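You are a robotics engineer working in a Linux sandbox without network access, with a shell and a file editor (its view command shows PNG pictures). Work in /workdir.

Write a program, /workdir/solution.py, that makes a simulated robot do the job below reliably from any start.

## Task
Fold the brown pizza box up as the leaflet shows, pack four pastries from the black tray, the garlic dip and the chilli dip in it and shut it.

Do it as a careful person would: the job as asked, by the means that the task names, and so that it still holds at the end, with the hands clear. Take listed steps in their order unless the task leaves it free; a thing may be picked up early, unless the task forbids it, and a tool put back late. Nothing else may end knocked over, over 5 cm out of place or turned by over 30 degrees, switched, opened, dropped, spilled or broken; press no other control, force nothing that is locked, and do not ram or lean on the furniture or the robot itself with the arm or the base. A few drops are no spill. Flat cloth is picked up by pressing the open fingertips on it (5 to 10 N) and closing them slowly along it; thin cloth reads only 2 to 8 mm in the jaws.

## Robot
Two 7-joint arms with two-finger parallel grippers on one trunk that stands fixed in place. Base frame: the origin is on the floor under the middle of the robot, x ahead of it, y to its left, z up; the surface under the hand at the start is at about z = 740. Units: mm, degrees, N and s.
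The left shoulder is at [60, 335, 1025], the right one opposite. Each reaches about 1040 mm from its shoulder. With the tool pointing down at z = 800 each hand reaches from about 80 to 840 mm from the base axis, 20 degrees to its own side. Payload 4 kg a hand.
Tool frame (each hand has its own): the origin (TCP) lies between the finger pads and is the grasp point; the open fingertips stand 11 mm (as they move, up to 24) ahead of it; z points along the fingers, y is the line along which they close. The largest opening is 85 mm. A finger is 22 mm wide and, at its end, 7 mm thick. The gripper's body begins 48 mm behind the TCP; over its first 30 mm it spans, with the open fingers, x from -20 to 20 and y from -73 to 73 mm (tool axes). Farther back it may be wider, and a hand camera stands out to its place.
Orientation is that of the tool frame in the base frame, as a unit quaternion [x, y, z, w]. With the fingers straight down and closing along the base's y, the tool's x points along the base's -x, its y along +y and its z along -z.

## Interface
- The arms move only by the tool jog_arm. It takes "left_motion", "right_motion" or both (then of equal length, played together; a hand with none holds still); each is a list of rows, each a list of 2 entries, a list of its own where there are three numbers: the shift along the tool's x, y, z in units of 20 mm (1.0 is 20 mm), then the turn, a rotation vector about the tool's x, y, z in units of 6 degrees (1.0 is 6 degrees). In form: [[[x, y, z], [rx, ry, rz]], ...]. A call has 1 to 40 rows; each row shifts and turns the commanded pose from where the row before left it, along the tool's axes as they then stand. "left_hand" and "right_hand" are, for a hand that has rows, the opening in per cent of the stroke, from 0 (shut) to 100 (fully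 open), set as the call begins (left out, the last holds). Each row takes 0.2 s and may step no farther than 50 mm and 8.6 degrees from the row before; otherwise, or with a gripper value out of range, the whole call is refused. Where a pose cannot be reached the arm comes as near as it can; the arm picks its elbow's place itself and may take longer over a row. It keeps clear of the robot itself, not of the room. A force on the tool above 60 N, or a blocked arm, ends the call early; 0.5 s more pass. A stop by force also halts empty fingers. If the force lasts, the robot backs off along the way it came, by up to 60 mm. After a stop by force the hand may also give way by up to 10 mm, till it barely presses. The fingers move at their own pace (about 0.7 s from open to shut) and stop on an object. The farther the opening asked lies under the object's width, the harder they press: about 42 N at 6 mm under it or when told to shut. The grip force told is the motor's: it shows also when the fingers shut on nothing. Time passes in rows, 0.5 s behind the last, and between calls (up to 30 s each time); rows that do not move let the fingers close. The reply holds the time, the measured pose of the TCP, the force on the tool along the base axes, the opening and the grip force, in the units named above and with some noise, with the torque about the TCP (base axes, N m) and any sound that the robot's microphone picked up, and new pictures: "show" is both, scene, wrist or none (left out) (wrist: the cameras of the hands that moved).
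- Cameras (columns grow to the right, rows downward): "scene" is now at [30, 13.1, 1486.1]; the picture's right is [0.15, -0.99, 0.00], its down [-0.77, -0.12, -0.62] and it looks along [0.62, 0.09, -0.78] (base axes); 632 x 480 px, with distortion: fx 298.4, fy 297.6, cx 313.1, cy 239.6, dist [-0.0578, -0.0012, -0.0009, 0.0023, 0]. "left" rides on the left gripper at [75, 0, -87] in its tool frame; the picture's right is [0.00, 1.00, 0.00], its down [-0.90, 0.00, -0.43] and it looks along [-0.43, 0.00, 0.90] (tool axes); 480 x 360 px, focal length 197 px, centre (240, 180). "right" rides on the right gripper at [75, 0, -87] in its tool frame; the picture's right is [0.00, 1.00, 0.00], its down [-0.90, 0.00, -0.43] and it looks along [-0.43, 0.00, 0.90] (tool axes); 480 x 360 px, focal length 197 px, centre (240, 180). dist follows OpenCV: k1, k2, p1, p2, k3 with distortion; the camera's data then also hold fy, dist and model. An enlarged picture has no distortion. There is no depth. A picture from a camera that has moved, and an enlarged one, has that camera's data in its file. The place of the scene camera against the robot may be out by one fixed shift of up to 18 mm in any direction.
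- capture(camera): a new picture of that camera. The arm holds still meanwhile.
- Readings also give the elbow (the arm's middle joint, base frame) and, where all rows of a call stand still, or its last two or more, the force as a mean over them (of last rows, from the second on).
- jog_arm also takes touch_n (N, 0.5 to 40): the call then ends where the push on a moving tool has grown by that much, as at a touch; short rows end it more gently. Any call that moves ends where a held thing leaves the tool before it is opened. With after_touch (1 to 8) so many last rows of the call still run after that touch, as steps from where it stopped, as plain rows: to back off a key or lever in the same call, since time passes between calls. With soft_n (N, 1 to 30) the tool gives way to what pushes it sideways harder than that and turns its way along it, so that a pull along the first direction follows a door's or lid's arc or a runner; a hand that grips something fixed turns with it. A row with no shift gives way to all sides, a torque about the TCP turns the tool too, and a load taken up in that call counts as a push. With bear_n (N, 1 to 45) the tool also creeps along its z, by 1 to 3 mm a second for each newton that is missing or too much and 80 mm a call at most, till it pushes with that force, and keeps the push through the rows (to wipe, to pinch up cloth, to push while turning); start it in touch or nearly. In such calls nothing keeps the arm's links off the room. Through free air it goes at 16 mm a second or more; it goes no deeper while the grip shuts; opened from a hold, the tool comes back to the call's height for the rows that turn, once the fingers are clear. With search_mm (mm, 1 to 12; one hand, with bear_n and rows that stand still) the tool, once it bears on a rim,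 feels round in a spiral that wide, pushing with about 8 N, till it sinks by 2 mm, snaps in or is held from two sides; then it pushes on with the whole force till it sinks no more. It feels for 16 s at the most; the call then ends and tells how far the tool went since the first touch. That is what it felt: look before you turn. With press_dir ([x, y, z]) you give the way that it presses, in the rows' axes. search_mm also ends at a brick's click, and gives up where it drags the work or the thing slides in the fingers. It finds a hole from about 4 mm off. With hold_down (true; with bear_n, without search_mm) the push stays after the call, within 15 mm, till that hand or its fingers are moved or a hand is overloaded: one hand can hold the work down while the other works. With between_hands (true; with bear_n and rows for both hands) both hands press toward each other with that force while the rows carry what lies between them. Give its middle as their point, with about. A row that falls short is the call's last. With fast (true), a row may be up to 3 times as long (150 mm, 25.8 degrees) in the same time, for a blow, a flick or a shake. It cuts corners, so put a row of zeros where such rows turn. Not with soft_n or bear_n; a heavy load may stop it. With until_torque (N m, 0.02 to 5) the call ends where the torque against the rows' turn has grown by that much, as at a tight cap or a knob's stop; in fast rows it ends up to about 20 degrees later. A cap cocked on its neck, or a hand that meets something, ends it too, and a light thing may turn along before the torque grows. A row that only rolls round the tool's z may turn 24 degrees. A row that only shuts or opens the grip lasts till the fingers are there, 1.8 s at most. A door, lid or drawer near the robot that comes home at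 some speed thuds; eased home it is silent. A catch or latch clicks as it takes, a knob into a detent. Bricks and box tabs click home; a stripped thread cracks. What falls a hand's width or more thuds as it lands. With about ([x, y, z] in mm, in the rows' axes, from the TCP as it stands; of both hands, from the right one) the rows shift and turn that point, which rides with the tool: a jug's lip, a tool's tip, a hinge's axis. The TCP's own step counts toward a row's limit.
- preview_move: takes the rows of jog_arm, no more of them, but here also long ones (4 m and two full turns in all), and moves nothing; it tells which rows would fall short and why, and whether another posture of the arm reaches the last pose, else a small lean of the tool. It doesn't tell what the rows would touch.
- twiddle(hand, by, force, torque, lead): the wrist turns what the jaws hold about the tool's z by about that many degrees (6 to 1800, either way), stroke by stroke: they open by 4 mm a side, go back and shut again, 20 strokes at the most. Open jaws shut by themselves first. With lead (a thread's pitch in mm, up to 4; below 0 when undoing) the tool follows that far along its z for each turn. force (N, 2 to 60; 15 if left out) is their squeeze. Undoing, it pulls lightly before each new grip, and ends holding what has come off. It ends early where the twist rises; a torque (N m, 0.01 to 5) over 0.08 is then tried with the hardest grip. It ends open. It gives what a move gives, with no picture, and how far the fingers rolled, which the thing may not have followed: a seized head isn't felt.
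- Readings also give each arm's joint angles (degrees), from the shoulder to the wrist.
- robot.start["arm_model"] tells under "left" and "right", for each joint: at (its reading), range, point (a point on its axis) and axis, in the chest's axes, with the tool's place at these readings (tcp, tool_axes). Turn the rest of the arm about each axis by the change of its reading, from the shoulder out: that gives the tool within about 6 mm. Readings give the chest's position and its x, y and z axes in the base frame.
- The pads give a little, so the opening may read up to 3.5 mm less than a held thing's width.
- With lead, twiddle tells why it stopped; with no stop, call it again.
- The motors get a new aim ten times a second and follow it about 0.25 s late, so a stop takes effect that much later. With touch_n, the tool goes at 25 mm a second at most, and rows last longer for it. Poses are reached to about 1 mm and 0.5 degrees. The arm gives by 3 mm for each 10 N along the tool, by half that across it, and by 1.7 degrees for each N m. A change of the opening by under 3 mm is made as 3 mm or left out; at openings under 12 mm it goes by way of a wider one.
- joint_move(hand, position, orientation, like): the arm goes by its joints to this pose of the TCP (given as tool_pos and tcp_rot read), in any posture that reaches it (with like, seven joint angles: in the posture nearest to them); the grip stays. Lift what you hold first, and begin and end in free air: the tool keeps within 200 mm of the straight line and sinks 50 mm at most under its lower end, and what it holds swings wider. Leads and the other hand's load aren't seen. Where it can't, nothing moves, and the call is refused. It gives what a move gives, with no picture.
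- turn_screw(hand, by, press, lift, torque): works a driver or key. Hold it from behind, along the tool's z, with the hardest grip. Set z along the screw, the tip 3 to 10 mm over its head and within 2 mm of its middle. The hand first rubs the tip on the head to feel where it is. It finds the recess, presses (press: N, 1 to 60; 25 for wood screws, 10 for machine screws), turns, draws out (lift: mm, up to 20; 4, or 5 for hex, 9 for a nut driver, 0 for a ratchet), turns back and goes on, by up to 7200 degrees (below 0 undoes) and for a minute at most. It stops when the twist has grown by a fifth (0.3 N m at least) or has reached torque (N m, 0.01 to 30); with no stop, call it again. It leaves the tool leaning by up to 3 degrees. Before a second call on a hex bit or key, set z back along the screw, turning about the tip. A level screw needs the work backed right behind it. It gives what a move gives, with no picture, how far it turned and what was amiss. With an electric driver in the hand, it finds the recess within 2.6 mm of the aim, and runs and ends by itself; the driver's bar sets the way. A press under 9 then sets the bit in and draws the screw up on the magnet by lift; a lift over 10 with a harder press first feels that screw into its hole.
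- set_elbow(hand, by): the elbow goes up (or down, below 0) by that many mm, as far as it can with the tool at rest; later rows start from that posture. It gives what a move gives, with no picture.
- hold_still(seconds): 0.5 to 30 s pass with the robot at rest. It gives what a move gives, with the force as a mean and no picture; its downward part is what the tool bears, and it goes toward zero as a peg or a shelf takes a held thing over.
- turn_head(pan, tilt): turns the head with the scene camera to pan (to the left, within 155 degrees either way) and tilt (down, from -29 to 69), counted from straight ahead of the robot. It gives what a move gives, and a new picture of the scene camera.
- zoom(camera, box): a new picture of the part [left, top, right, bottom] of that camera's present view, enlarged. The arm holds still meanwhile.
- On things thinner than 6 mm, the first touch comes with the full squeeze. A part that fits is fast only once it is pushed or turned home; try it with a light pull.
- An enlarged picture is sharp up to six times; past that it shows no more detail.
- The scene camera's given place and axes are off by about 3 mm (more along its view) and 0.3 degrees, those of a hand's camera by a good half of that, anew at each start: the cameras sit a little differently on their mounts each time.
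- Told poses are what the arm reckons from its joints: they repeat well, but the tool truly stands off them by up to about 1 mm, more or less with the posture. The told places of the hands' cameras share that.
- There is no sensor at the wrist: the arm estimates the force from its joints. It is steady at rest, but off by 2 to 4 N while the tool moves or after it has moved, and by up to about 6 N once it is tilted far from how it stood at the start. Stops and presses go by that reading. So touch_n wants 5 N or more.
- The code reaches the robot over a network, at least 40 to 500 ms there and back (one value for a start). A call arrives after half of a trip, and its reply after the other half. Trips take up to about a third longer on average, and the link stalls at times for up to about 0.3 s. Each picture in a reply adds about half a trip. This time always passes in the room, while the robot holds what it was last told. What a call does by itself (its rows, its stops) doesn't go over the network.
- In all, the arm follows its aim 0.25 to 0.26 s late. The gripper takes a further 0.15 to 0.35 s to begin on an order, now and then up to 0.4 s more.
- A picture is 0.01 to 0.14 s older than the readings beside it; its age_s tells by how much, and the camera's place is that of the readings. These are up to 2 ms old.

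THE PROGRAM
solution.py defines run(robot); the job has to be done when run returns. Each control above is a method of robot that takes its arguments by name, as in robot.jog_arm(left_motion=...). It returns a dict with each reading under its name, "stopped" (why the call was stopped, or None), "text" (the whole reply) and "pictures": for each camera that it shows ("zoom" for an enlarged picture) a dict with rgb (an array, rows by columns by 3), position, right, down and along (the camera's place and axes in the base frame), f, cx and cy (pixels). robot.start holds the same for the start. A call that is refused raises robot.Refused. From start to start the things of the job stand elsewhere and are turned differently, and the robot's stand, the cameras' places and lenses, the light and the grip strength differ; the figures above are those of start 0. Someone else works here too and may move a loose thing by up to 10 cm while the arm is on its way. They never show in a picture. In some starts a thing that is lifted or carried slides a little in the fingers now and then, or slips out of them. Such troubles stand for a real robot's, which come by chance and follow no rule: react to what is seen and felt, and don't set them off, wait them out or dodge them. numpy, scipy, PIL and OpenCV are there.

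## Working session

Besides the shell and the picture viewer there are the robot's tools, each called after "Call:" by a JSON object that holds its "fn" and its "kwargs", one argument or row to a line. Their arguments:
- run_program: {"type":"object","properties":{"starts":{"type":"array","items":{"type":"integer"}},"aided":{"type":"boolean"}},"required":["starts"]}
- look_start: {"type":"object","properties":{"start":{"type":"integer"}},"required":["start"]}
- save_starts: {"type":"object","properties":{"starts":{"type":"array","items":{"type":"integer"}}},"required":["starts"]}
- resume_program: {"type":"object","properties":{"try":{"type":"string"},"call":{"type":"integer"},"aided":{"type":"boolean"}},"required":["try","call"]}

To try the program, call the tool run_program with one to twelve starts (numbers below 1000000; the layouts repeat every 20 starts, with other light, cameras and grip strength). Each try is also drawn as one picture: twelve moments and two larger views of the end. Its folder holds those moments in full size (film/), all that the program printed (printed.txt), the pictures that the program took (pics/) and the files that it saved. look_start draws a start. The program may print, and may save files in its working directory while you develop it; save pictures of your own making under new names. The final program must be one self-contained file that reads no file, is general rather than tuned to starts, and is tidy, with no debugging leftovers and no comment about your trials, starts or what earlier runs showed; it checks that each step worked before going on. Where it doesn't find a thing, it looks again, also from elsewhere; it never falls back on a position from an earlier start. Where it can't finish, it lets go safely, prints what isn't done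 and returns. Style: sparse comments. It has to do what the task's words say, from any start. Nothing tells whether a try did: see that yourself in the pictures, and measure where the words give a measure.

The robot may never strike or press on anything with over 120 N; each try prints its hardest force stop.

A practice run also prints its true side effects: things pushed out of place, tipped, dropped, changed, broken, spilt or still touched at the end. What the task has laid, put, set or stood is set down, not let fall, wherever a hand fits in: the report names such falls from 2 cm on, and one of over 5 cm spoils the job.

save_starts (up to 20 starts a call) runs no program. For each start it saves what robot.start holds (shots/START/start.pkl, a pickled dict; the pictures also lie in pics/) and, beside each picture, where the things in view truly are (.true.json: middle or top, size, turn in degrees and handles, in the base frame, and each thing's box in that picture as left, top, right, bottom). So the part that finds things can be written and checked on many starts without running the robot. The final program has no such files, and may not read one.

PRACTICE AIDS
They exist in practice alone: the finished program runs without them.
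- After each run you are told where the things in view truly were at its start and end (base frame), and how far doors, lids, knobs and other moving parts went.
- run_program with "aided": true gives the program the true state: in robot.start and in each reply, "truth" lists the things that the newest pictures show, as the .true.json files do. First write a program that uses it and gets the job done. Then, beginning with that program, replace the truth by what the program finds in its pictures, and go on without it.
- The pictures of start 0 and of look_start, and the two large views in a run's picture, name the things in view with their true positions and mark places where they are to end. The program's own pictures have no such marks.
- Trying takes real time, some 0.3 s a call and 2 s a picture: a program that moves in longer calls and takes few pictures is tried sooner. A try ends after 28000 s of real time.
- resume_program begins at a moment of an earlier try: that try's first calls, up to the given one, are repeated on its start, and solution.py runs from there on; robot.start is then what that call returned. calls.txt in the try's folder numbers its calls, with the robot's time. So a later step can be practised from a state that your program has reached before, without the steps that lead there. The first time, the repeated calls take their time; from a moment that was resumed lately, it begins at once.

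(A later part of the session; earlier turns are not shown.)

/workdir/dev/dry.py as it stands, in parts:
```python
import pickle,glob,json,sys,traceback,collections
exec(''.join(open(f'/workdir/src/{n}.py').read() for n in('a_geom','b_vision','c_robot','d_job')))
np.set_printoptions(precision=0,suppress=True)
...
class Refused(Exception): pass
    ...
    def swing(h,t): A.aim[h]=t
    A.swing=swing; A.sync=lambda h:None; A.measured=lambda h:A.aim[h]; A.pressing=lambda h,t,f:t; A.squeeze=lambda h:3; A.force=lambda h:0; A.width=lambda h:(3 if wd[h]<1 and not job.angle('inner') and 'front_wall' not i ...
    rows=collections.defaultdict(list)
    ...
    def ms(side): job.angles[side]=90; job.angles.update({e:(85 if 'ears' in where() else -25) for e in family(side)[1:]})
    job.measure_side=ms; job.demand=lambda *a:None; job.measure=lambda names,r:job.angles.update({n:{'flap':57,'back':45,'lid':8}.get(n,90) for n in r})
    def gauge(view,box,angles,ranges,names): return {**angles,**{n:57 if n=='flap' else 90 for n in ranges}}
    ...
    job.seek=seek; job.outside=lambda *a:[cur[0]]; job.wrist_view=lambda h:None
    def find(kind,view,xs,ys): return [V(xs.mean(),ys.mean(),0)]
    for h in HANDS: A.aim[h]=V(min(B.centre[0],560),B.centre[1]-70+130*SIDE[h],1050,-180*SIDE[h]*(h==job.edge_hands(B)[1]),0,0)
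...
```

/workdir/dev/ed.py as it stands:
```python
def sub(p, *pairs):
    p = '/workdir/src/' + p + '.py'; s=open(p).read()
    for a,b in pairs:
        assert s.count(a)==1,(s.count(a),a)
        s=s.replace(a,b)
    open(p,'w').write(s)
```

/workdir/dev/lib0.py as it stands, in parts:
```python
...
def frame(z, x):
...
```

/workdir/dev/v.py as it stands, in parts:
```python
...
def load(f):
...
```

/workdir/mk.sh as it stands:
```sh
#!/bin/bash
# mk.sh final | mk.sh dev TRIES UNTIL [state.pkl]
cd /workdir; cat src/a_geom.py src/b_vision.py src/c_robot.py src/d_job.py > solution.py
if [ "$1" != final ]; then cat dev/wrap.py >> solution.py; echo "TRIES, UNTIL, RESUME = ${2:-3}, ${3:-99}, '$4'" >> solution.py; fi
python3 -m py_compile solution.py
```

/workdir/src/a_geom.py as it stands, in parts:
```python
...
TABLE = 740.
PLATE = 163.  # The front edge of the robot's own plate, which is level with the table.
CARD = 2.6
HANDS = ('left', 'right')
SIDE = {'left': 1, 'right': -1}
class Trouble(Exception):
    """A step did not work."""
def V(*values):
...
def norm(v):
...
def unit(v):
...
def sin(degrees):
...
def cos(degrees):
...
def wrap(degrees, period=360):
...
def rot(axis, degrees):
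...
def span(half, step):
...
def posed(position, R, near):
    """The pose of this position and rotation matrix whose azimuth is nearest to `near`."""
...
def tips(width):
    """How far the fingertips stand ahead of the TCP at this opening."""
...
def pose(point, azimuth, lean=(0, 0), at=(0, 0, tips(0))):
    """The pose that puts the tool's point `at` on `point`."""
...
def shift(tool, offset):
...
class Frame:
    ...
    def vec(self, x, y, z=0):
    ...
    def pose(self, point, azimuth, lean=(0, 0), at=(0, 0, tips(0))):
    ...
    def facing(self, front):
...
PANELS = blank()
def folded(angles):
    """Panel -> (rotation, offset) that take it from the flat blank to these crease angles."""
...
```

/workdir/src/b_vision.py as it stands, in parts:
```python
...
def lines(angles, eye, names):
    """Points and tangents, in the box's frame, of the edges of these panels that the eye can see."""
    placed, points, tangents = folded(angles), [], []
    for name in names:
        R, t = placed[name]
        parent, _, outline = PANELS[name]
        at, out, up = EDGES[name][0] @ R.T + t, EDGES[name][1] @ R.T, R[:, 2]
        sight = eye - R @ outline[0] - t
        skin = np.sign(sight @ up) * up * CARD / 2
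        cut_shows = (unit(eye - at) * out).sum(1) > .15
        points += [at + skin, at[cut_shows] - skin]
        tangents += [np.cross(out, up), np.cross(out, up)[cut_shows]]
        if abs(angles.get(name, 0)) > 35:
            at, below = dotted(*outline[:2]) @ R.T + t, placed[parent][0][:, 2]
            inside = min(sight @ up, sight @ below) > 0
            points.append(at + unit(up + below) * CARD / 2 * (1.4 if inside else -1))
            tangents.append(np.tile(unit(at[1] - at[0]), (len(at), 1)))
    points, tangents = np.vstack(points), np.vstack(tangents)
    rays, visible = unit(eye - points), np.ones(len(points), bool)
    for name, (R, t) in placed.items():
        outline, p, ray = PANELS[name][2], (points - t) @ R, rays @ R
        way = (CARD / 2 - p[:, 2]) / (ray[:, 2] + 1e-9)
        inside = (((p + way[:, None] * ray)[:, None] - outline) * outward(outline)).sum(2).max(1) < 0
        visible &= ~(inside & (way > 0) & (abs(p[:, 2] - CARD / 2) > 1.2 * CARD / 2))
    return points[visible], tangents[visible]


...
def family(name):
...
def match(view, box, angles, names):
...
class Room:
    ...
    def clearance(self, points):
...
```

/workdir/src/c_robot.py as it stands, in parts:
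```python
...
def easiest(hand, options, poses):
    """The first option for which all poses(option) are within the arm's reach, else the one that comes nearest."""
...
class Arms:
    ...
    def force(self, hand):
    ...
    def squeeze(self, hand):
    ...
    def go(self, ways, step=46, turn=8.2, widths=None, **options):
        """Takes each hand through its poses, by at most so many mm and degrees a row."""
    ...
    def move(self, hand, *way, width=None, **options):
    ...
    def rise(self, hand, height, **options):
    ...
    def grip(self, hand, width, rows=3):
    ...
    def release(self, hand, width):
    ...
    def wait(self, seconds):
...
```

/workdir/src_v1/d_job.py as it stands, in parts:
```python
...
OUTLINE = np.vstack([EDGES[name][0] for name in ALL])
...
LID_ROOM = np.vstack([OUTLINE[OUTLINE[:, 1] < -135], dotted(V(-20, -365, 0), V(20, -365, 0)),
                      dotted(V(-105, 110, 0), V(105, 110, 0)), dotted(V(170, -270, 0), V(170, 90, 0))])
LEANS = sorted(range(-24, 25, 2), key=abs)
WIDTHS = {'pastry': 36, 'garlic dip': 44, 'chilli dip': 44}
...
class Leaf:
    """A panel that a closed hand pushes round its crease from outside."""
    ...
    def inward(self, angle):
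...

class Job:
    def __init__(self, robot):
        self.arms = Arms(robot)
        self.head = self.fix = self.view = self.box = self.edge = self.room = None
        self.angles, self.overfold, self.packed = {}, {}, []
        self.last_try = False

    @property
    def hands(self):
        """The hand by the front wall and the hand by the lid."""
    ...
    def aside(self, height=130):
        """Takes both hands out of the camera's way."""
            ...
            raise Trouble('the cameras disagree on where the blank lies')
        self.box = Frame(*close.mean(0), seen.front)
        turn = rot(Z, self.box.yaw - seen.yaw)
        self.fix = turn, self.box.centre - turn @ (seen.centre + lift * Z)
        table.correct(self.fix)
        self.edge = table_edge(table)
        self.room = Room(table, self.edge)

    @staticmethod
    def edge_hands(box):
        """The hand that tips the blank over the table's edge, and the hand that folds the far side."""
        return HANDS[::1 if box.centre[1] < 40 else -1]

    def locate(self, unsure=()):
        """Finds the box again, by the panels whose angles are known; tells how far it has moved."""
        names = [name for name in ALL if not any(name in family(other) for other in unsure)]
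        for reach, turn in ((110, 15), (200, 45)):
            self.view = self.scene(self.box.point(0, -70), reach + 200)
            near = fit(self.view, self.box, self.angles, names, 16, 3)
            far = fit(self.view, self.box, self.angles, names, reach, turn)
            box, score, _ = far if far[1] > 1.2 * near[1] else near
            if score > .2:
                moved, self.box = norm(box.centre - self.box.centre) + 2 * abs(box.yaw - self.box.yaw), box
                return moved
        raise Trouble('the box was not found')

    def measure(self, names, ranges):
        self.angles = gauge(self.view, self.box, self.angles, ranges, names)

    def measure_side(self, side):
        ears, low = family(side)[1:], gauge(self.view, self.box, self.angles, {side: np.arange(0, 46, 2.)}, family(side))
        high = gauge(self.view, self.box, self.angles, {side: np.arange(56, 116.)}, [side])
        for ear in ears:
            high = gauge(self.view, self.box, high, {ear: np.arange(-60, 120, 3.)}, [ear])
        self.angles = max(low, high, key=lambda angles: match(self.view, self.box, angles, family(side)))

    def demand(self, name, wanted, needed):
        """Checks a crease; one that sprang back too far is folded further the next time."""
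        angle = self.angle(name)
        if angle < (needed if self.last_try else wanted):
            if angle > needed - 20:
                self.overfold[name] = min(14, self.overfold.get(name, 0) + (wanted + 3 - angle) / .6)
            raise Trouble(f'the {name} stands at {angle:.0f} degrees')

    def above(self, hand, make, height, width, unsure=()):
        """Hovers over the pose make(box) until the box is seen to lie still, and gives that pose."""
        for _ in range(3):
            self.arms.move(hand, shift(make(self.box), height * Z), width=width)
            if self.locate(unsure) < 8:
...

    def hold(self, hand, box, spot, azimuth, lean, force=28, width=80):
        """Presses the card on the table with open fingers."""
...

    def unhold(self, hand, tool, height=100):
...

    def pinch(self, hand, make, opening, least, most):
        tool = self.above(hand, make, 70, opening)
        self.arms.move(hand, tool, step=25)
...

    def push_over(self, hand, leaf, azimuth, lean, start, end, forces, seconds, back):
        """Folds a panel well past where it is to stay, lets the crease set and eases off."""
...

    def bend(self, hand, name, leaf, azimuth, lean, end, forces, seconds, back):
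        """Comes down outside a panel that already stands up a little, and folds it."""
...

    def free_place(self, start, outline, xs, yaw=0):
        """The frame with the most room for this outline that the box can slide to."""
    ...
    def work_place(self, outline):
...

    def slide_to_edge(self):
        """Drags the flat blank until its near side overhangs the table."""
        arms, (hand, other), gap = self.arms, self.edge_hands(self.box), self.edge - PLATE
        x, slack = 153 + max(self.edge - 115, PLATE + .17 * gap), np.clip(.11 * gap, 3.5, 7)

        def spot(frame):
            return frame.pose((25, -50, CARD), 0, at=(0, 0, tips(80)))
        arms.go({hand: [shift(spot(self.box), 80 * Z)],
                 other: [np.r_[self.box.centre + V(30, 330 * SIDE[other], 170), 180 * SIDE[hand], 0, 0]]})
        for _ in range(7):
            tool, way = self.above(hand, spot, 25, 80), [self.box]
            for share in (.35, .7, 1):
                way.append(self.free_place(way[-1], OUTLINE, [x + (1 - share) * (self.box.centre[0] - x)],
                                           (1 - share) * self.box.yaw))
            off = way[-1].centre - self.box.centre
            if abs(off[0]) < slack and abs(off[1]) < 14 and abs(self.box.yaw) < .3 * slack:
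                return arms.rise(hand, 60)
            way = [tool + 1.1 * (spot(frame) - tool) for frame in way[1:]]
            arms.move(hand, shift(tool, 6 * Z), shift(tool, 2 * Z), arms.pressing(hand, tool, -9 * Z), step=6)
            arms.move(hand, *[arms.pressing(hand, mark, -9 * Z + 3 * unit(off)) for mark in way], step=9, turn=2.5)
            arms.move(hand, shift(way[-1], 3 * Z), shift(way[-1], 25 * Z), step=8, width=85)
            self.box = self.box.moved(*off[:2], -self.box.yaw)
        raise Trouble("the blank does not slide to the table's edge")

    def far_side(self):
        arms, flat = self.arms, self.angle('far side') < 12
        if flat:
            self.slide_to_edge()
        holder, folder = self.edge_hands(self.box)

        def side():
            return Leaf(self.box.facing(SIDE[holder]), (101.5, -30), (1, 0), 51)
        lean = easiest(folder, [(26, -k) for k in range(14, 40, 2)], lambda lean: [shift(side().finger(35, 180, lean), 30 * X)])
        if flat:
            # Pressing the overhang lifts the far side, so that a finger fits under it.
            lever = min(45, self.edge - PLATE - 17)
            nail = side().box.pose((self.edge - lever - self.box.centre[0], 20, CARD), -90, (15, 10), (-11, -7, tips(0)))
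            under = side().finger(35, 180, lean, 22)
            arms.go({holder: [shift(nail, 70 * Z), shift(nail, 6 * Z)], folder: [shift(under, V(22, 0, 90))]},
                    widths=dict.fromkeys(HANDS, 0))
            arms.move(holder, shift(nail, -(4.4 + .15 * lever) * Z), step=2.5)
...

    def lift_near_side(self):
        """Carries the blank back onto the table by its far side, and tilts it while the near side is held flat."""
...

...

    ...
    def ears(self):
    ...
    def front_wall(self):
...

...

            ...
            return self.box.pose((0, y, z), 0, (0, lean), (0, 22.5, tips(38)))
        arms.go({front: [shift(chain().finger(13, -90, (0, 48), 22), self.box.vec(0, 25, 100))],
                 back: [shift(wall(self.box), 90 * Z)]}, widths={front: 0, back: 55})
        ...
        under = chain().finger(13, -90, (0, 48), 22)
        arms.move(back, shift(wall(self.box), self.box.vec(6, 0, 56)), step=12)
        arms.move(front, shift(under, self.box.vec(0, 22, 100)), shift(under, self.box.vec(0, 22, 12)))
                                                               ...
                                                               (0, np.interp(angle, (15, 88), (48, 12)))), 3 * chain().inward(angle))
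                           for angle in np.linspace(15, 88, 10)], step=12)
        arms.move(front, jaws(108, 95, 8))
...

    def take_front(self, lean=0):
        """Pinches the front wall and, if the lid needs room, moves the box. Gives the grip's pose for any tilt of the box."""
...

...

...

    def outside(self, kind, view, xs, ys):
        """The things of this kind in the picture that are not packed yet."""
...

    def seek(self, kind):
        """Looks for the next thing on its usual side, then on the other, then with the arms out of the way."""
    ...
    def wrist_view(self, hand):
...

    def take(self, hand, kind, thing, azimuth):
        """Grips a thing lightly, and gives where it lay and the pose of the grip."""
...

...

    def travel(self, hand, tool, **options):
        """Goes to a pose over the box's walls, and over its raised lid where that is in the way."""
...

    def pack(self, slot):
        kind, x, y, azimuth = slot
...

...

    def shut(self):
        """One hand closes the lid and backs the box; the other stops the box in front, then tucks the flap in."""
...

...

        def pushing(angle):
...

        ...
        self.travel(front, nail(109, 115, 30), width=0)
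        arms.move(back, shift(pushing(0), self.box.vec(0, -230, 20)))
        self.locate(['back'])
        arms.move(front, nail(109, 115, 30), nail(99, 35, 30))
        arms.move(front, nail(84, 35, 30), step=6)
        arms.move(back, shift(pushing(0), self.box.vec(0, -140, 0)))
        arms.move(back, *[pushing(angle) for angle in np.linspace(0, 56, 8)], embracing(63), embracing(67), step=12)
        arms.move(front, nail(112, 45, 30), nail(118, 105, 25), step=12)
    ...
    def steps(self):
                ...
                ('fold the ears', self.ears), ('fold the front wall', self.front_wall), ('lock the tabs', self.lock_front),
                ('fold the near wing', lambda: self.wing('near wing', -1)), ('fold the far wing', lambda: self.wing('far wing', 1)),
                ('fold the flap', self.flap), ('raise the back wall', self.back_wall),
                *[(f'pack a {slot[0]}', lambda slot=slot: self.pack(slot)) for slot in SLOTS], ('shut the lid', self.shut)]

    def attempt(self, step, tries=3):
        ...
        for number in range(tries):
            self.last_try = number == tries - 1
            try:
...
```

```bash
cd /workdir; cat > /tmp/l.py <<'E'
import json,glob
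for s in range(20):
    T={}
    for f in glob.glob(f'/workdir/shots/{s}/**/*.true.json',recursive=True):
        e=json.load(open(f)); e=e if isinstance(e,list) else e.get('things',e)
        for t in e: T[t['name']]=t
    if s==0: print(list(T))
    print(s,*[f"{n[:5]}={T[n].get('centre',T[n].get('top'))[:2]},{T[n].get('yaw')}" for n in T if n in('brown pizza box','black tray','white tray') or 'leaf' in n])
E
python3 /tmp/l.py; git -C /workdir status 2>/dev/null | head -1; python3 dev/dry.py 2>&1 | cut -c1-200 | head -60
```

```text
['brown pizza box', 'pastry', 'brown pizza box inside', 'garlic dip', 'chilli dip', 'black tray', 'brown pizza box right back ear', 'brown pizza box right lid wing', 'brown pizza box inner wall', 'brown pizza box right side', 'brown pizza box wall top', 'brown pizza box back wall', 'brown pizza box lid']
0 brown=[574.0, 121.0],174.0 black=[621.0, 488.0],85.0
1 brown=[455.0, -43.0],-179.0 black=[533.0, 321.0],-106.0
2 brown=[448.0, -27.0],-180.0 black=[535.0, 294.0],-80.0
3 brown=[456.0, 93.0],152.0 black=[503.0, 433.0],85.0
4 brown=[380.0, 108.0],177.0 black=[421.0, 454.0],167.0
5 brown=[531.0, 106.0],179.0 black=[620.0, 442.0],-118.0
6 brown=[531.0, 15.0],-168.0 black=[564.0, 350.0],63.0
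7 brown=[550.0, 150.0],-171.0 black=[540.0, 463.0],-72.0
8 brown=[461.0, 86.0],-178.0 black=[533.0, 380.0],-86.0
9 brown=[380.0, 114.0],-178.0 black=[401.0, 430.0],-92.0
10 brown=[476.0, 63.0],-176.0 black=[497.0, 386.0],-59.0
11 brown=[572.0, -33.0],-180.0 black=[629.0, 288.0],-78.0
12 brown=[496.0, 86.0],179.0 black=[516.0, 450.0],42.0
13 brown=[447.0, -62.0],163.0 black=[563.0, 272.0],95.0
14 brown=[533.0, -49.0],174.0
15 brown=[512.0, -27.0],177.0 black=[560.0, 351.0],58.0
16 brown=[566.0, 49.0],146.0 black=[565.0, 343.0],-104.0
17 brown=[500.0, -62.0],155.0 black=[639.0, 290.0],-76.0
18 brown=[454.0, -78.0],-5.0
19 brown=[547.0, 7.0],164.0
0 edge 349.0 52[387. 121.] 70[501. 121.] 68 46 12 53 55 34[501. 121.] 34 21 18 18 21 23 21 39 total 587
1 edge 249.0 51[331. -43.] 69[437. -35.] 68 46 12 53 55 34[437. -35.] 34 21 18 18 18 23 21 39 total 583
2 edge 299.0 50[339. -27.] 70[481. -19.] 68 46 12 53 55 34[481. -19.] 34 18 18 18 18 24 21 39 total 581
3 edge 301.0 51[339.  93.] 70[477.  93.] 68 46 12 53 55 34[477.  93.] 34 18 18 18 18 26 21 39 total 583
4 edge 250.0 49[331.  88.] 69[420.  88.] 68 46 12 55 55 34[432. 136.] 34 18 21 23 23 23 23 39 total 595
5 edge 350.0 52[388. 106.] 70[502. 106.] 68 46 12 53 55 34[502. 106.] 34 18 18 18 18 26 21 39 total 584
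6 edge 351.0 52[389.  15.] 70[503.  15.] 68 46 12 53 55 34[503.  15.] 34 18 18 18 18 26 21 39 total 584
7 edge 351.0 52[389. 150.] 70[503. 146.] 68 46 12 53 55 34[503. 146.] 34 18 21 18 18 23 23 39 total 587
8 edge 299.0 51[339.  86.] 70[487.  94.] 68 46 12 53 55 34[487.  94.] 34 18 18 18 18 23 21 39 total 582
9 edge 201.0 49[322. 114.] 69[389. 130.] 69 46 12 53 55 34[389. 130.] 34 18 18 18 18 24 23 39 total 581
10 edge 301.0 52[339.  47.] 70[483.  43.] 68 46 12 53 55 34[483.  43.] 34 18 21 18 18 23 23 39 total 586
11 edge 394.0 51[432. -33.] 69[546. -33.] 68 46 12 53 56 34[546. -33.] 34 18 21 18 18 23 21 39 total 583
12 edge 350.0 51[388.  86.] 70[502.  86.] 68 46 12 55 55 34[502. 118.] 34 18 18 18 18 23 23 39 total 584
13 edge 301.0 50[339. -54.] 70[477. -54.] 68 46 12 53 55 34[477. -54.] 34 18 18 18 18 26 21 39 total 582
14 edge 299.0 53[339. -49.] 70[481. -49.] 68 46 12 53 55 34[481. -49.] 34 18 18 18 18 23 23 39 total 585
15 edge 350.0 51[388. -27.] 69[502. -19.] 68 46 12 53 55 34[502. -19.] 34 18 18 18 18 24 23 39 total 583
16 edge 400.0 51[438.  49.] 70[552.  49.] 68 46 12 53 55 34[552.  49.] 34 18 18 18 18 23 23 39 total 583
17 edge 350.0 50[388. -62.] 69[502. -62.] 68 46 12 53 55 34[502. -62.] 34 18 21 18 21 23 21 39 total 584
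18 edge 251.0 51[331. -78.] 70[439. -78.] 68 46 12 53 55 34[439. -78.] 34 22 23 23 25 25 18 41 total 602
19 edge 350.0 52[388.   7.] 69[502.  -1.] 68 46 12 55 55 34[502.  19.] 34 18 18 18 18 26 21 39 total 585
close left wing:1025>lift_wing:1015 n 1 [(4, -1)]
goods front_wall:941 n 1 [(4, 3)]
goods front_wall:942 n 1 [(4, 1)]
goods front_wall:948 n 1 [(4, 1)]
robot far_side:820 n 1 [(9, -1)]
robot far_side:827 n 1 [(9, -1)]
room far_side:807>slide_to_edge:790>above:728 n 3 [(14, -22), (0, -15), (7, -5)]
```

```bash
cd /workdir; ls runs/035_start4/pics | grep -E 'left|right' | grep png | tail -12; python3 mont.py 035_start4 3 480 $(ls runs/035_start4/pics | grep -E 'left|right' | grep png | tail -6 | sed 's/.png//')
```

```text
000_left.png
000_right.png
299_left.png
301_left.png
315_right.png
5
```

View /tmp/a.png

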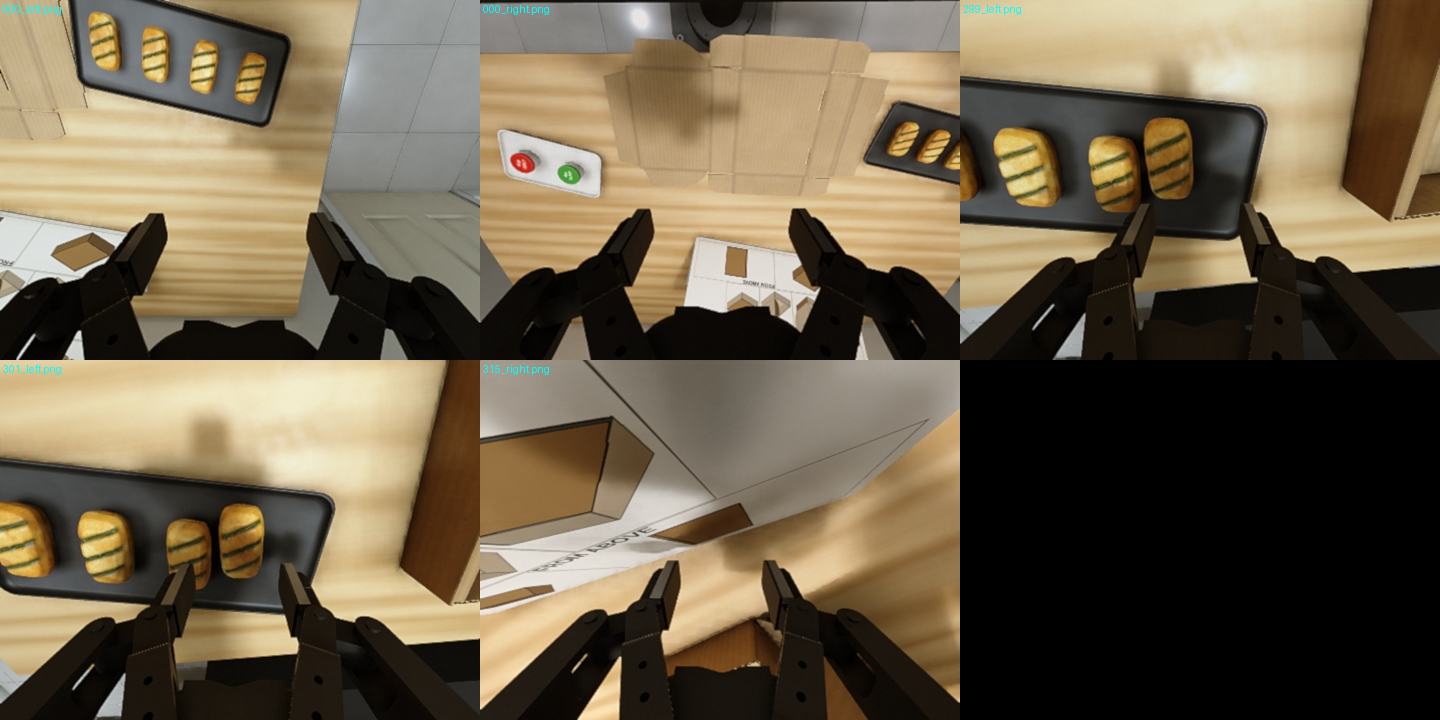

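```bash
cd /workdir; cat > /tmp/e.py <<'E'
exec(open('/workdir/dev/ed.py').read())
s=open('/workdir/src/d_job.py').read()
def between(a,b,new):
    global s
    i=s.index(a); j=s.index(b,i); s=s[:i]+new+s[j:]
def rep(a,b):
    global s
    assert s.count(a)==1,(s.count(a),a); s=s.replace(a,b)
rep('force=28, width=80):','force=28, width=85):')
between('    def measure_side','    def demand','''    def measure_side(self, side):
        low = gauge(self.view, self.box, self.angles, {side: np.arange(0, 46, 2.)}, family(side))
        high = gauge(self.view, self.box, self.angles, {side: np.arange(56, 116.)}, [side], crest)
        for ear in family(side)[1:]:
            high = gauge(self.view, self.box, high, {ear: np.arange(-60, 120, 2.)}, [ear], crest)
        self.angles = max(low, high, key=lambda angles: match(self.view, self.box, angles, family(side)))

    def measure_lid(self):
        self.angles['floor'] = 0
        self.locate(['back'])
        self.measure(family('back'), {'back': np.arange(0, 72, 1.5), 'lid': np.arange(-3, 28, 3.)})

''')
between('    def slide_to_edge','    def lift_near_side','''    def slide_to_edge(self):
        """Drags the flat blank with both hands until its near side overhangs the table."""
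        arms, holder, gap = self.arms, self.edge_hands(self.box)[0], self.edge - PLATE
        x, slack = 153 + max(self.edge - 115, PLATE + .17 * gap), np.clip(.11 * gap, 3.5, 7)

        def finger(hand, frame, height=0):
            point = frame.point(45, 165 if hand == self.hands[0] else -290, CARD + height)
            return pose(point, SIDE[holder] * (90 if hand == holder else 180))

        def hover(frame, *heights):
            return {hand: [finger(hand, frame, height) for height in heights] for hand in HANDS}

        def press(frames, force):
            return {hand: [arms.pressing(hand, finger(hand, frame), force) for frame in frames] for hand in HANDS}
        for _ in range(8):
            arms.go(hover(self.box, 35), widths=dict.fromkeys(HANDS, 0))
            if self.locate() > 12:
                continue
            start, way = self.box, [self.box]
            for share in (.35, .7, 1):
                way.append(self.free_place(way[-1], OUTLINE, [x + (1 - share) * (start.centre[0] - x)],
                                           (1 - share) * start.yaw))
            off = way[-1].centre - start.centre
            if abs(off[0]) < slack and abs(off[1]) < 14 and abs(start.yaw) < .3 * slack:
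                return arms.go(hover(start, 100))
            way = [start.moved(*1.1 * (frame.centre - start.centre)[:2], 1.1 * (frame.yaw - start.yaw)) for frame in way[1:]]
            arms.go(hover(start, 6))
            arms.go(press([start], -9 * Z), step=4)
            arms.go(press(way, -9 * Z + 3 * unit(off)), step=9)
            arms.go(hover(way[-1], 3, 20), step=8)
            self.box = start.moved(*off[:2], -start.yaw)
        raise Trouble("the blank does not slide to the table's edge")

    def far_side(self):
        """Rocks the blank on the table's edge, so that a finger fits under its far side, and folds that."""
        arms, flat = self.arms, self.angle('far side') < 12
        if flat:
            self.slide_to_edge()
        holder, folder = self.edge_hands(self.box)
        mirror, lever = SIDE[holder], min(30, self.edge - PLATE - 17)

        def side():
            return Leaf(self.box.facing(mirror), (101.5, -30), (1, 0), 51)

        def rocker(lean):
            edge = V(self.edge, self.box.centre[1] + 35 * mirror, TABLE)
            return pose(edge + rot(Y, min(lean, 0)) @ V(95.5 - lever, 0, CARD), 90 * mirror, (lean, 4 * mirror),
                        (11, 49.5 * mirror, tips(85)))
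        lean = easiest(folder, [(26, -k) for k in range(14, 40, 2)],
                       lambda lean: [shift(side().finger(35, 180, lean), 30 * X)])
        held, under = rocker(4), side().finger(36, 180, lean, 22)
        if flat:
            arms.go({holder: [shift(rocker(-16), 70 * Z), shift(rocker(-16), 14 * Z)],
                     folder: [shift(under, V(24, 0, 90))]}, widths={holder: 85, folder: 0})
            arms.move(holder, arms.pressing(holder, rocker(-16), -8 * Z), step=2.5)
            arms.move(folder, shift(under, 24 * X))
            arms.move(folder, under, step=6)
            if arms.force(folder) > 9:
                raise Trouble('the finger does not get under the far side')
            stages = ((-13, 14, 37, 0), (-10, 26, 38, 4), (-5, 34, 41, 7), (0, 36, 43, 8), (4, 36, 45, 8))
            arms.go({holder: [arms.pressing(holder, rocker(tilt), -load * Z) for tilt, load, _, _ in stages],
                     folder: [arms.pressing(folder, side().finger(angle, 180, lean, 20), push * side().inward(50))
                              for _, _, angle, push in stages]}, step=3, turn=1.5)
            self.locate(['far side'])
            self.push_over(folder, side(), 180, lean, 48, 150, (7, 6, 24), 8, 75)
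        else:
            arms.move(holder, shift(held, 90 * Z), shift(held, 8 * Z), width=85)
            arms.move(holder, arms.pressing(holder, held, -36 * Z), step=5)
            self.bend(folder, 'far side', side(), 180, lean, 150, (3, 6, 24), 8, 75)
        self.unhold(holder, held)
        self.aside()
        self.locate(['far side'])
        self.measure_side('far side')
        self.demand('far side', 83, 76)

''')
s=s.replace('chain().finger(13, -90','chain().finger(16, -90').replace('for angle in np.linspace(15, 88, 10)]','for angle in np.linspace(18, 88, 10)]')
rep('self.box.vec(6, 0, 56)','self.box.vec(7, 0, 60)')
between('    def take_front','    def outside','''    def take_front(self):
        """Pinches the front wall and, if the lid needs room, moves the box."""
        arms, hand = self.arms, self.hands[0]

        def jaws(box, height=0):
            return box.pose((0, 78, 16 + height), 0)
        self.pinch(hand, jaws, 40, 5, 14, ['back'])
        goal = self.work_place(LID_ROOM)
        if norm(goal.centre - self.box.centre) + 3 * abs(self.box.yaw) > 18:
            arms.move(hand, jaws(self.box, 1), jaws(goal, 1), jaws(goal), step=12, turn=3)
            self.box = goal
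            self.locate(['back'])
        return arms.aim[hand]

    def back_wall(self):
        """Raises the back wall by the lid's end, then presses it home against the ears."""
        arms, (front, back), lean = self.arms, self.hands, (0, -46)
        arms.go({front: [self.box.pose((0, 78, 100), 0)], back: [self.box.pose((0, -380, 130), 90, lean)]},
                widths={front: 40, back: 0})
        level, box = self.take_front(), self.box
        chain, wall = Leaf(box, (0, -81.5), (0, -1), 247), Leaf(box, (0, -81.5), (0, -1), 51)
        under = chain.finger(7, 90, lean, 22)
        arms.move(front, level + np.r_[box.vec(0, 2.3, .5), 0, box.vec(0, 8)[:2]], step=5, turn=2)
        arms.move(back, shift(under, box.vec(0, -25, 100)), shift(under, box.vec(0, -25, 3)))
        arms.move(back, under, step=8)
        arms.move(front, arms.pressing(front, level, -5 * Z), step=5, turn=2)
        sweep = [chain.finger(angle, np.interp(angle, (30, 80), (90, 0)), lean, 26) for angle in np.linspace(9, 84, 13)]
        slide = [chain.finger(angle, 0, lean, depth) for angle, depth in ((85, 110), (86, 205))]
        arms.move(back, *sweep, *slide, step=16)
        arms.go({front: [arms.pressing(front, level, box.vec(0, -14, -5))],
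                 back: [arms.pressing(back, wall.finger(90, 0, lean, 10), box.vec(0, 16))]}, step=3)
        arms.wait(5)
        arms.go({front: [level], back: [slide[-1]]}, step=4)
        arms.move(back, *slide[::-1], *sweep[:4:-1], shift(sweep[5], box.vec(0, -50, 50)), step=25)
        arms.release(front, 40)
        arms.rise(front, 70)
        self.aside(150)
        self.measure_lid()
        self.demand('back', 30, 20)

    def start_crease(self, name, azimuth, reach):
        """Pinches a flat panel of the raised lid from the lid's end, and turns it about its crease."""
        arms, (front, back), out = self.arms, self.hands, PANELS[name][1]
        spot = V(121 * out[0], -243 if out[0] else -301, CARD / 2)

        def jaws(skew, angle=0, short=0):
            R, t = folded({**self.angles, name: angle})[name]
            x, z = (self.box.axes @ R @ rot(Z, skew) @ axis for axis in (X * cos(azimuth), Y))
            return posed(self.box.place(R @ spot + t) - (tips(0) + short) * z, np.c_[x, np.cross(z, x), z],
                         self.box.yaw + self.box.front * azimuth)
        skew = easiest(back, LEANS[:13], lambda skew: [jaws(skew), jaws(skew, 0, 110), jaws(skew, reach)])
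        arms.go({front: [self.box.pose((0, 78, 100), 0)], back: [jaws(skew, 0, 150)]}, widths={front: 40, back: 36})
        self.take_front()
        self.measure_lid()
        arms.move(back, jaws(skew, 0, 110), jaws(skew, 0, 50))
        arms.move(back, jaws(skew), step=14)
        arms.grip(back, 0, 4)
        if not 1 < arms.width(back) < 8:
            arms.grip(back, 36)
            raise Trouble(f'the {name} is not between the fingers')
        arms.move(back, *[jaws(skew, angle) for angle in np.linspace(0, reach, 9)[1:]], turn=6)
        arms.wait(3)
        arms.move(back, *[jaws(skew, angle) for angle in np.linspace(reach, .55 * reach, 5)[1:]])
        arms.grip(back, 24)
        arms.move(back, jaws(skew, .55 * reach, 110), step=25)
        arms.release(front, 40)
        arms.rise(front, 90)
        self.angles[name] = .52 * reach

    def lid_panel(self, name):
        """Folds a wing or the flap while the other hand presses the lid on the table; the tray tips up meanwhile."""
        arms, sx = self.arms, PANELS[name][1][0]
        holder, folder = self.hands[::-1 if sx < 0 else 1]
        if sx:
            radius, y = (95, -245) if sx > 0 else (190, -202)
            crease, azimuth, leans = (97 * sx, y), 90 + 90 * sx, [(k * sx, -20 * sx) for k in (12, 9, 6, 3)]
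            end, forces, seconds, back, wanted, needed = 158, (3, 8, 9), 8, 60, 88, 78
        else:
            # The flap stays short of square: pressing on the front wall, it keeps the lid shut.
            radius, crease, azimuth, leans = 108, (0, -286), 90, [(0, -42)]
            end, forces, seconds, back, wanted, needed = 102, (7, 9, 10), 1, 40, 46, 35
        if self.angle(name) < 15:
            self.start_crease(name, 180 * (sx <= 0), 80 if sx else 56)

        def leaf():
            return Leaf(self.box, crease, PANELS[name][1][:2], 42)

        def pressing(angle):
            lean = 10 if sx >= 0 else .5 * angle - 10
            return self.box.pose((0, -81.5 - radius * cos(angle), CARD + radius * sin(angle)), 90, (0, lean), (0, 0, tips(85)))
        lean = easiest(folder, leans, lambda lean: [shift(leaf().finger(25, azimuth, lean), 12 * sx * X)])
        self.aside(220)
        self.measure_lid()
        arc, raised = np.linspace(self.angle('back') + self.angle('lid') + 16, 0, 12), dict(self.angles)
        arms.move(holder, shift(pressing(arc[0]), 130 * Z), pressing(arc[0]), width=85)
        arms.move(holder, *map(pressing, arc[1:]), arms.pressing(holder, pressing(0), -34 * Z), step=radius / 14)
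        held = [pressing(angle) for angle in arc[::-1]]
        self.angles.update(floor=raised['back'], back=raised['back'], lid=0)
        self.locate(['front', name])
        self.measure([name], {name: np.arange(0, 112.)})
        if 15 <= self.angle(name) < wanted:
            self.bend(folder, name, leaf(), azimuth, lean, end, forces, seconds, back)
            arms.move(folder, np.r_[self.box.point(0, 150 if sx < 0 else -400, 230), arms.aim[folder][3:]])
            self.locate(['front', name])
            self.measure([name], {name: np.arange(0, 112.)})
        arms.move(holder, *held, step=radius / 14)
        arms.rise(holder, 100)
        self.angles.update(floor=0, back=raised['back'], lid=raised['lid'])
        self.demand(name, wanted, needed)

''')
rep('''    def pinch(self, hand, make, opening, least, most):
        tool = self.above(hand, make, 70, opening)''','''    def pinch(self, hand, make, opening, least, most, unsure=()):
        tool = self.above(hand, make, 70, opening, unsure)''')
between('    def take(self','    def travel','''    @staticmethod
    def jaws(hand, kind, thing, azimuth, height=8):
        """The pose that grips a thing, leaning if the arm needs that."""
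        towards = unit(V(60, 335 * SIDE[hand]) - thing[:2])

        def leaning(lean):
            return pose((*thing[:2], TABLE + height + 30 * sin(abs(lean))), azimuth, lean * towards, (0, 0, tips(WIDTHS[kind])))
        return leaning(easiest(hand, LEANS, lambda lean: [leaning(lean), shift(leaning(lean), 50 * Z)]))

    def grip_lightly(self, hand, tool, opening, width):
        self.arms.move(hand, shift(tool, 45 * Z), width=opening)
        self.arms.move(hand, shift(tool, 30 * Z), tool, step=10)
        for under in (3, 6, 9):
            self.arms.grip(hand, width - under, 2)
            if self.arms.squeeze(hand) > 1:
                self.arms.taken_at[hand] = tool[2]
                return
        raise Trouble('nothing is between the fingers')

    def set_down(self, hand, tool, opening):
        self.arms.move(hand, shift(tool, 30 * Z), shift(tool, 8 * Z), step=14)
        self.arms.taken_at.pop(hand)
        self.arms.move(hand, shift(tool, 3 * Z), tool)
        self.arms.grip(hand, opening)
        self.arms.move(hand, shift(tool, 25 * Z), step=20)

    def take(self, hand, kind, thing, azimuth):
        """Grips a thing clear of its neighbours, and gives where it lay and the pose of the grip."""
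        arms, width = self.arms, WIDTHS[kind]

        def natural(turn):
            return turn - 180 * SIDE[hand] * (turn * SIDE[hand] > 125)
        for _ in range(5):
            turn = natural(azimuth + (wrap(thing[2] - azimuth, 180) if kind == 'pastry' else 0))
            self.travel(hand, shift(self.jaws(hand, kind, thing, turn), rot(Z, turn) @ V(-18, 0, 50)),
                        width=width + 18, show='wrist')
            view, xs, ys = self.wrist_view(hand), thing[0] + span(130, 1.), thing[1] + span(130, 1.)
            seen = self.outside(kind, view, xs, ys)
            if not seen:
                raise Trouble(f'the {kind} is not where it was seen')
            before, thing = thing, min(seen, key=lambda other: norm(other[:2] - thing[:2]))
            if norm(thing[:2] - before[:2]) > 12:
                continue
            others = [(name, other) for name in WIDTHS for other in find(name, view, xs, ys)
                      if norm(other[:2] - thing[:2]) > 20]
            turns = [wrap(thing[2] - azimuth, 180)] if kind == 'pastry' else sorted(range(-75, 91, 15), key=abs)
            grips = [(natural(azimuth + turn), width + more) for turn in turns for more in (18, 12, 7)]
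            turn, opening = max(grips, key=lambda grip: min(4, gap(fingers(thing, *grip), others)))
            if gap(fingers(thing, turn, opening), others) < 1 and kind == 'pastry':
                thing = self.make_room(hand, thing, turn, others)
                continue
            tool = self.jaws(hand, kind, thing, turn, self.over_rim(fingers(thing, turn, opening)))
            self.grip_lightly(hand, tool, opening, width)
            return thing, tool
        raise Trouble(f'the {kind} cannot be gripped')

    def over_rim(self, points):
        """The height of fingertips at these places that keeps them off a tray's rim."""
        return 13 if (abs(self.room.clearance(points[:, None]) + 5) < 11).any() else 8

    def make_room(self, hand, pastry, azimuth, others):
        """Takes a pastry by its ends and lays it on the tray further from its neighbour."""
        def worth(offset):
            moved = pastry + np.r_[offset, 0]
            body = np.vstack([fingers(moved, azimuth, 16), fingers(moved, azimuth + 90, 46)])
            return (min(6, gap(np.vstack([body, fingers(moved, azimuth, 48), fingers(moved, azimuth + 90, 74)]), others))
                    - max(0, 12 + self.room.clearance(body[:, None]).max()) - .03 * norm(offset))
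        offset = max(V(*itertools.product(span(90, 3), repeat=2)), key=worth)
        across = min((azimuth - 90, azimuth + 90), key=lambda turn: abs(turn + 35 * SIDE[hand]))
        tool = self.jaws(hand, 'pastry', pastry, across, self.over_rim(fingers(pastry, across, 80)))
        tool[2] -= tips(WIDTHS['pastry']) - tips(66)
        self.grip_lightly(hand, tool, 80, 66)
        self.arms.rise(hand, 30, step=12)
        self.set_down(hand, shift(tool, np.r_[offset, 0]), 76)
        return pastry + np.r_[offset, 0]

''')
between('    def pack(self','    def shut','''    def filled(self, slot, view):
        spot = self.box.point(*slot[1:3])
        return any(norm(seen[:2] - spot[:2]) < 16
                   for seen in find(slot[0], view, spot[0] + span(70, 1.), spot[1] + span(70, 1.)))

    def pack(self, slot):
        kind, x, y, azimuth = slot
        arms = self.arms
        if self.retry:
            self.aside(220)
            self.locate(['back'])
            if self.filled(slot, self.view):
                return self.packed.append(slot)
        thing = self.seek(kind)
        hand = HANDS[int(thing[1] < self.box.centre[1] - 80 * self.box.front)]
        other = HANDS[hand == 'left']
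        if abs(arms.aim[other][1] - self.box.centre[1]) < 250:
            self.travel(other, np.r_[self.box.centre + V(0, 400 * SIDE[other], 150), arms.aim[other][3], 0, 0])
        thing, tool = self.take(hand, kind, thing, self.box.yaw + self.box.front * azimuth)

        def over_slot(box):
            target = box.yaw + box.front * azimuth
            turn = target - tool[3] + (wrap(tool[3] - thing[2], 180) if kind == 'pastry' else 0)
            offset = rot(Z, turn) @ (tool[:3] - V(*thing[:2], TABLE + 1))
            return np.r_[box.point(x, y) + offset, tool[3] + turn, rot(Z, turn)[:2, :2] @ tool[4:]]
        arms.rise(hand, 36, step=12)
        self.travel(hand, shift(over_slot(self.box), 66 * Z), step=35)
        place = self.above(hand, over_slot, 66, None, ['back'])
        if arms.squeeze(hand) < .5:
            raise Trouble(f'the {kind} has slipped out')
        arms.move(hand, shift(place, 60 * Z))
        self.set_down(hand, place, WIDTHS[kind] + 7)
        arms.move(hand, shift(place, 70 * Z), show='wrist')
        if not self.filled(slot, self.wrist_view(hand)):
            raise Trouble(f'the {kind} is not in its place in the box')
        self.packed.append(slot)

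''')
rep('''        arms.move(back, shift(pushing(0), self.box.vec(0, -230, 20)))
        self.locate(['back'])
''','''        self.measure_lid()
        R, t = folded(self.angles)['lid']
        _, end_y, end_z = R @ V(0, -285.5, 0) + t
        low = min(end_z - 28, 127)
        arms.move(back, jaws(end_y - 90, low + 20, 48))
''')
rep('''        arms.move(back, shift(pushing(0), self.box.vec(0, -140, 0)))
''','''        arms.move(back, jaws(end_y - 40, low, 48))
        arms.move(back, jaws(end_y + 10, low, 48), jaws(max(end_y + 10, -181), 127, 48), step=12)
''')
between("                ('fold the near wing'","                *[(f'pack a","""                ('raise the back wall', self.back_wall),
                *[(f'fold the {name}', functools.partial(self.lid_panel, name)) for name in ('near wing', 'far wing', 'flap')],
""")
rep("lambda slot=slot: self.pack(slot))","functools.partial(self.pack, slot))")
rep("self.last_try = number == tries - 1","self.retry, self.last_try = number > 0, number == tries - 1")
rep("        self.last_try = False","        self.retry = self.last_try = False")
rep('''class Job:''','''def fingers(thing, azimuth, opening):
    """Points on the table that open fingers cover round a thing."""
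    points = V(*itertools.product((-11, 0, 11), [side * (opening / 2 + more) for side in (1, -1) for more in (0, 9)], [0]))
    return thing[:2] + (points @ rot(Z, azimuth).T)[:, :2]


def gap(points, things):
    """The least distance from these points to any of these things."""
    least = np.inf
    for kind, thing in things:
        core, radius = ((23, 8), 10) if kind == 'pastry' else ((0, 0), 22)
        beyond = abs((points - thing[:2]) @ rot(Z, thing[2])[:2, :2]) - core
        least = min(least, norm(np.maximum(beyond, 0)).min() - radius)
    return least


class Job:''')
open('/workdir/src/d_job.py','w').write(s)
sub('b_vision',("if abs(angles.get(name, 0)) > 35:","if parent and abs(angles.get(name, 0)) > 35:"))
E
python3 /tmp/e.py && ./mk.sh dev 2 && sed -i "s/job.measure=lambda names,r:job.angles.update({n:{'flap':57,'back':45,'lid':8}.get(n,90) for n in r})/CN=collections.Counter(); job.measure=lambda names,r:(CN.update(r.keys()),job.angles.update({n:{'back':45,'lid':8 if len(r)>1 else 90}.get(n,job.angle(n) if CN[n]%2 else 57 if n=='flap' else 92) for n in r}))/; s/A.width=lambda h:(3 if wd\[h\]<1 and not/A.width=lambda h:(3 if wd[h]<1 and 'start_crease' in where() and 'take_front' not in where() or wd[h]<1 and not/; s/def find(kind,view,xs,ys): return \[V(xs.mean(),ys.mean(),0)\]/def find(kind,view,xs,ys): return [V(xs.mean(),ys.mean(),0)] if len(xs)<200 else []/" dev/dry.py && python3 dev/dry.py 2>&1 | cut -c1-200 | tail -50
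```

```text
0 edge 349.0 45[387. 121.] 70[501. 121.] 68 47 12 40 66 68 58[501. 121.] 22 21 21 24 26 24 40 total 652
1 edge 249.0 43[331. -43.] 63[437. -35.] 68 47 12 40 66 68 58[437. -35.] 24 21 21 21 26 24 40 total 644
2 edge 299.0 43[339. -27.] 64[481. -19.] 68 47 12 40 66 68 58[481. -19.] 24 21 21 21 26 24 40 total 644
3 edge 301.0 45[339.  93.] 70[477.  93.] 68 47 12 40 66 68 58[477.  93.] 22 21 21 21 29 24 40 total 652
4 edge 250.0 42[331.  88.] 69[420.  88.] 68 47 12 43 66 68 58[432. 136.] 24 24 26 26 26 26 40 total 665
5 edge 350.0 44[388. 106.] 70[502. 106.] 68 47 12 40 66 68 58[502. 106.] 22 21 21 21 29 24 40 total 651
6 edge 351.0 45[389.  15.] 64[503.  15.] 68 47 12 40 66 68 58[503.  15.] 21 21 21 21 29 24 40 total 646
7 edge 351.0 45[389. 150.] 70[503. 146.] 68 47 12 40 66 68 58[503. 146.] 24 24 21 21 26 26 40 total 656
8 edge 299.0 43[339.  86.] 70[487.  94.] 68 47 12 40 66 68 58[487.  94.] 24 21 21 21 26 24 40 total 650
9 edge 201.0 42[322. 114.] 69[389. 130.] 69 47 12 40 66 68 58[389. 130.] 21 21 21 21 27 26 40 total 648
10 edge 301.0 44[339.  47.] 70[483.  43.] 68 47 12 40 66 68 58[483.  43.] 24 24 21 21 26 26 40 total 656
11 edge 394.0 43[432. -33.] 64[546. -33.] 68 47 12 40 66 68 58[546. -33.] 24 24 21 21 26 24 40 total 646
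12 edge 350.0 43[388.  86.] 70[502.  86.] 68 47 12 42 66 68 58[502. 118.] 21 21 21 21 26 26 40 total 651
13 edge 301.0 44[339. -54.] 64[477. -54.] 68 47 12 40 66 68 58[477. -54.] 24 21 21 21 29 24 40 total 647
14 edge 299.0 45[339. -49.] 64[481. -49.] 68 47 12 40 66 68 58[481. -49.] 21 21 21 21 26 26 40 total 647
15 edge 350.0 43[388. -27.] 64[502. -19.] 68 47 12 40 66 68 58[502. -19.] 21 21 21 21 27 26 40 total 644
16 edge 400.0 45[438.  49.] 70[552.  49.] 68 47 12 40 66 68 58[552.  49.] 21 21 21 21 26 26 40 total 652
17 edge 350.0 44[388. -62.] 64[502. -62.] 68 47 12 40 66 68 58[502. -62.] 24 24 21 24 26 24 40 total 650
18 edge 251.0 44[331. -78.] 70[439. -78.] 68 47 12 40 66 68 58[439. -78.] 29 26 26 28 26 21 42 total 671
19 edge 350.0 45[388.   7.] 64[502.  -1.] 68 47 12 42 66 68 58[502.  19.] 21 21 21 21 29 24 40 total 647
goods front_wall:974 n 1 [(4, 1)]
room far_side:838>slide_to_edge:817 n 3 [(14, -22), (0, -15), (7, -5)]
```

```bash
cd /workdir; ./mk.sh dev 2
```

```text
(no output)
```

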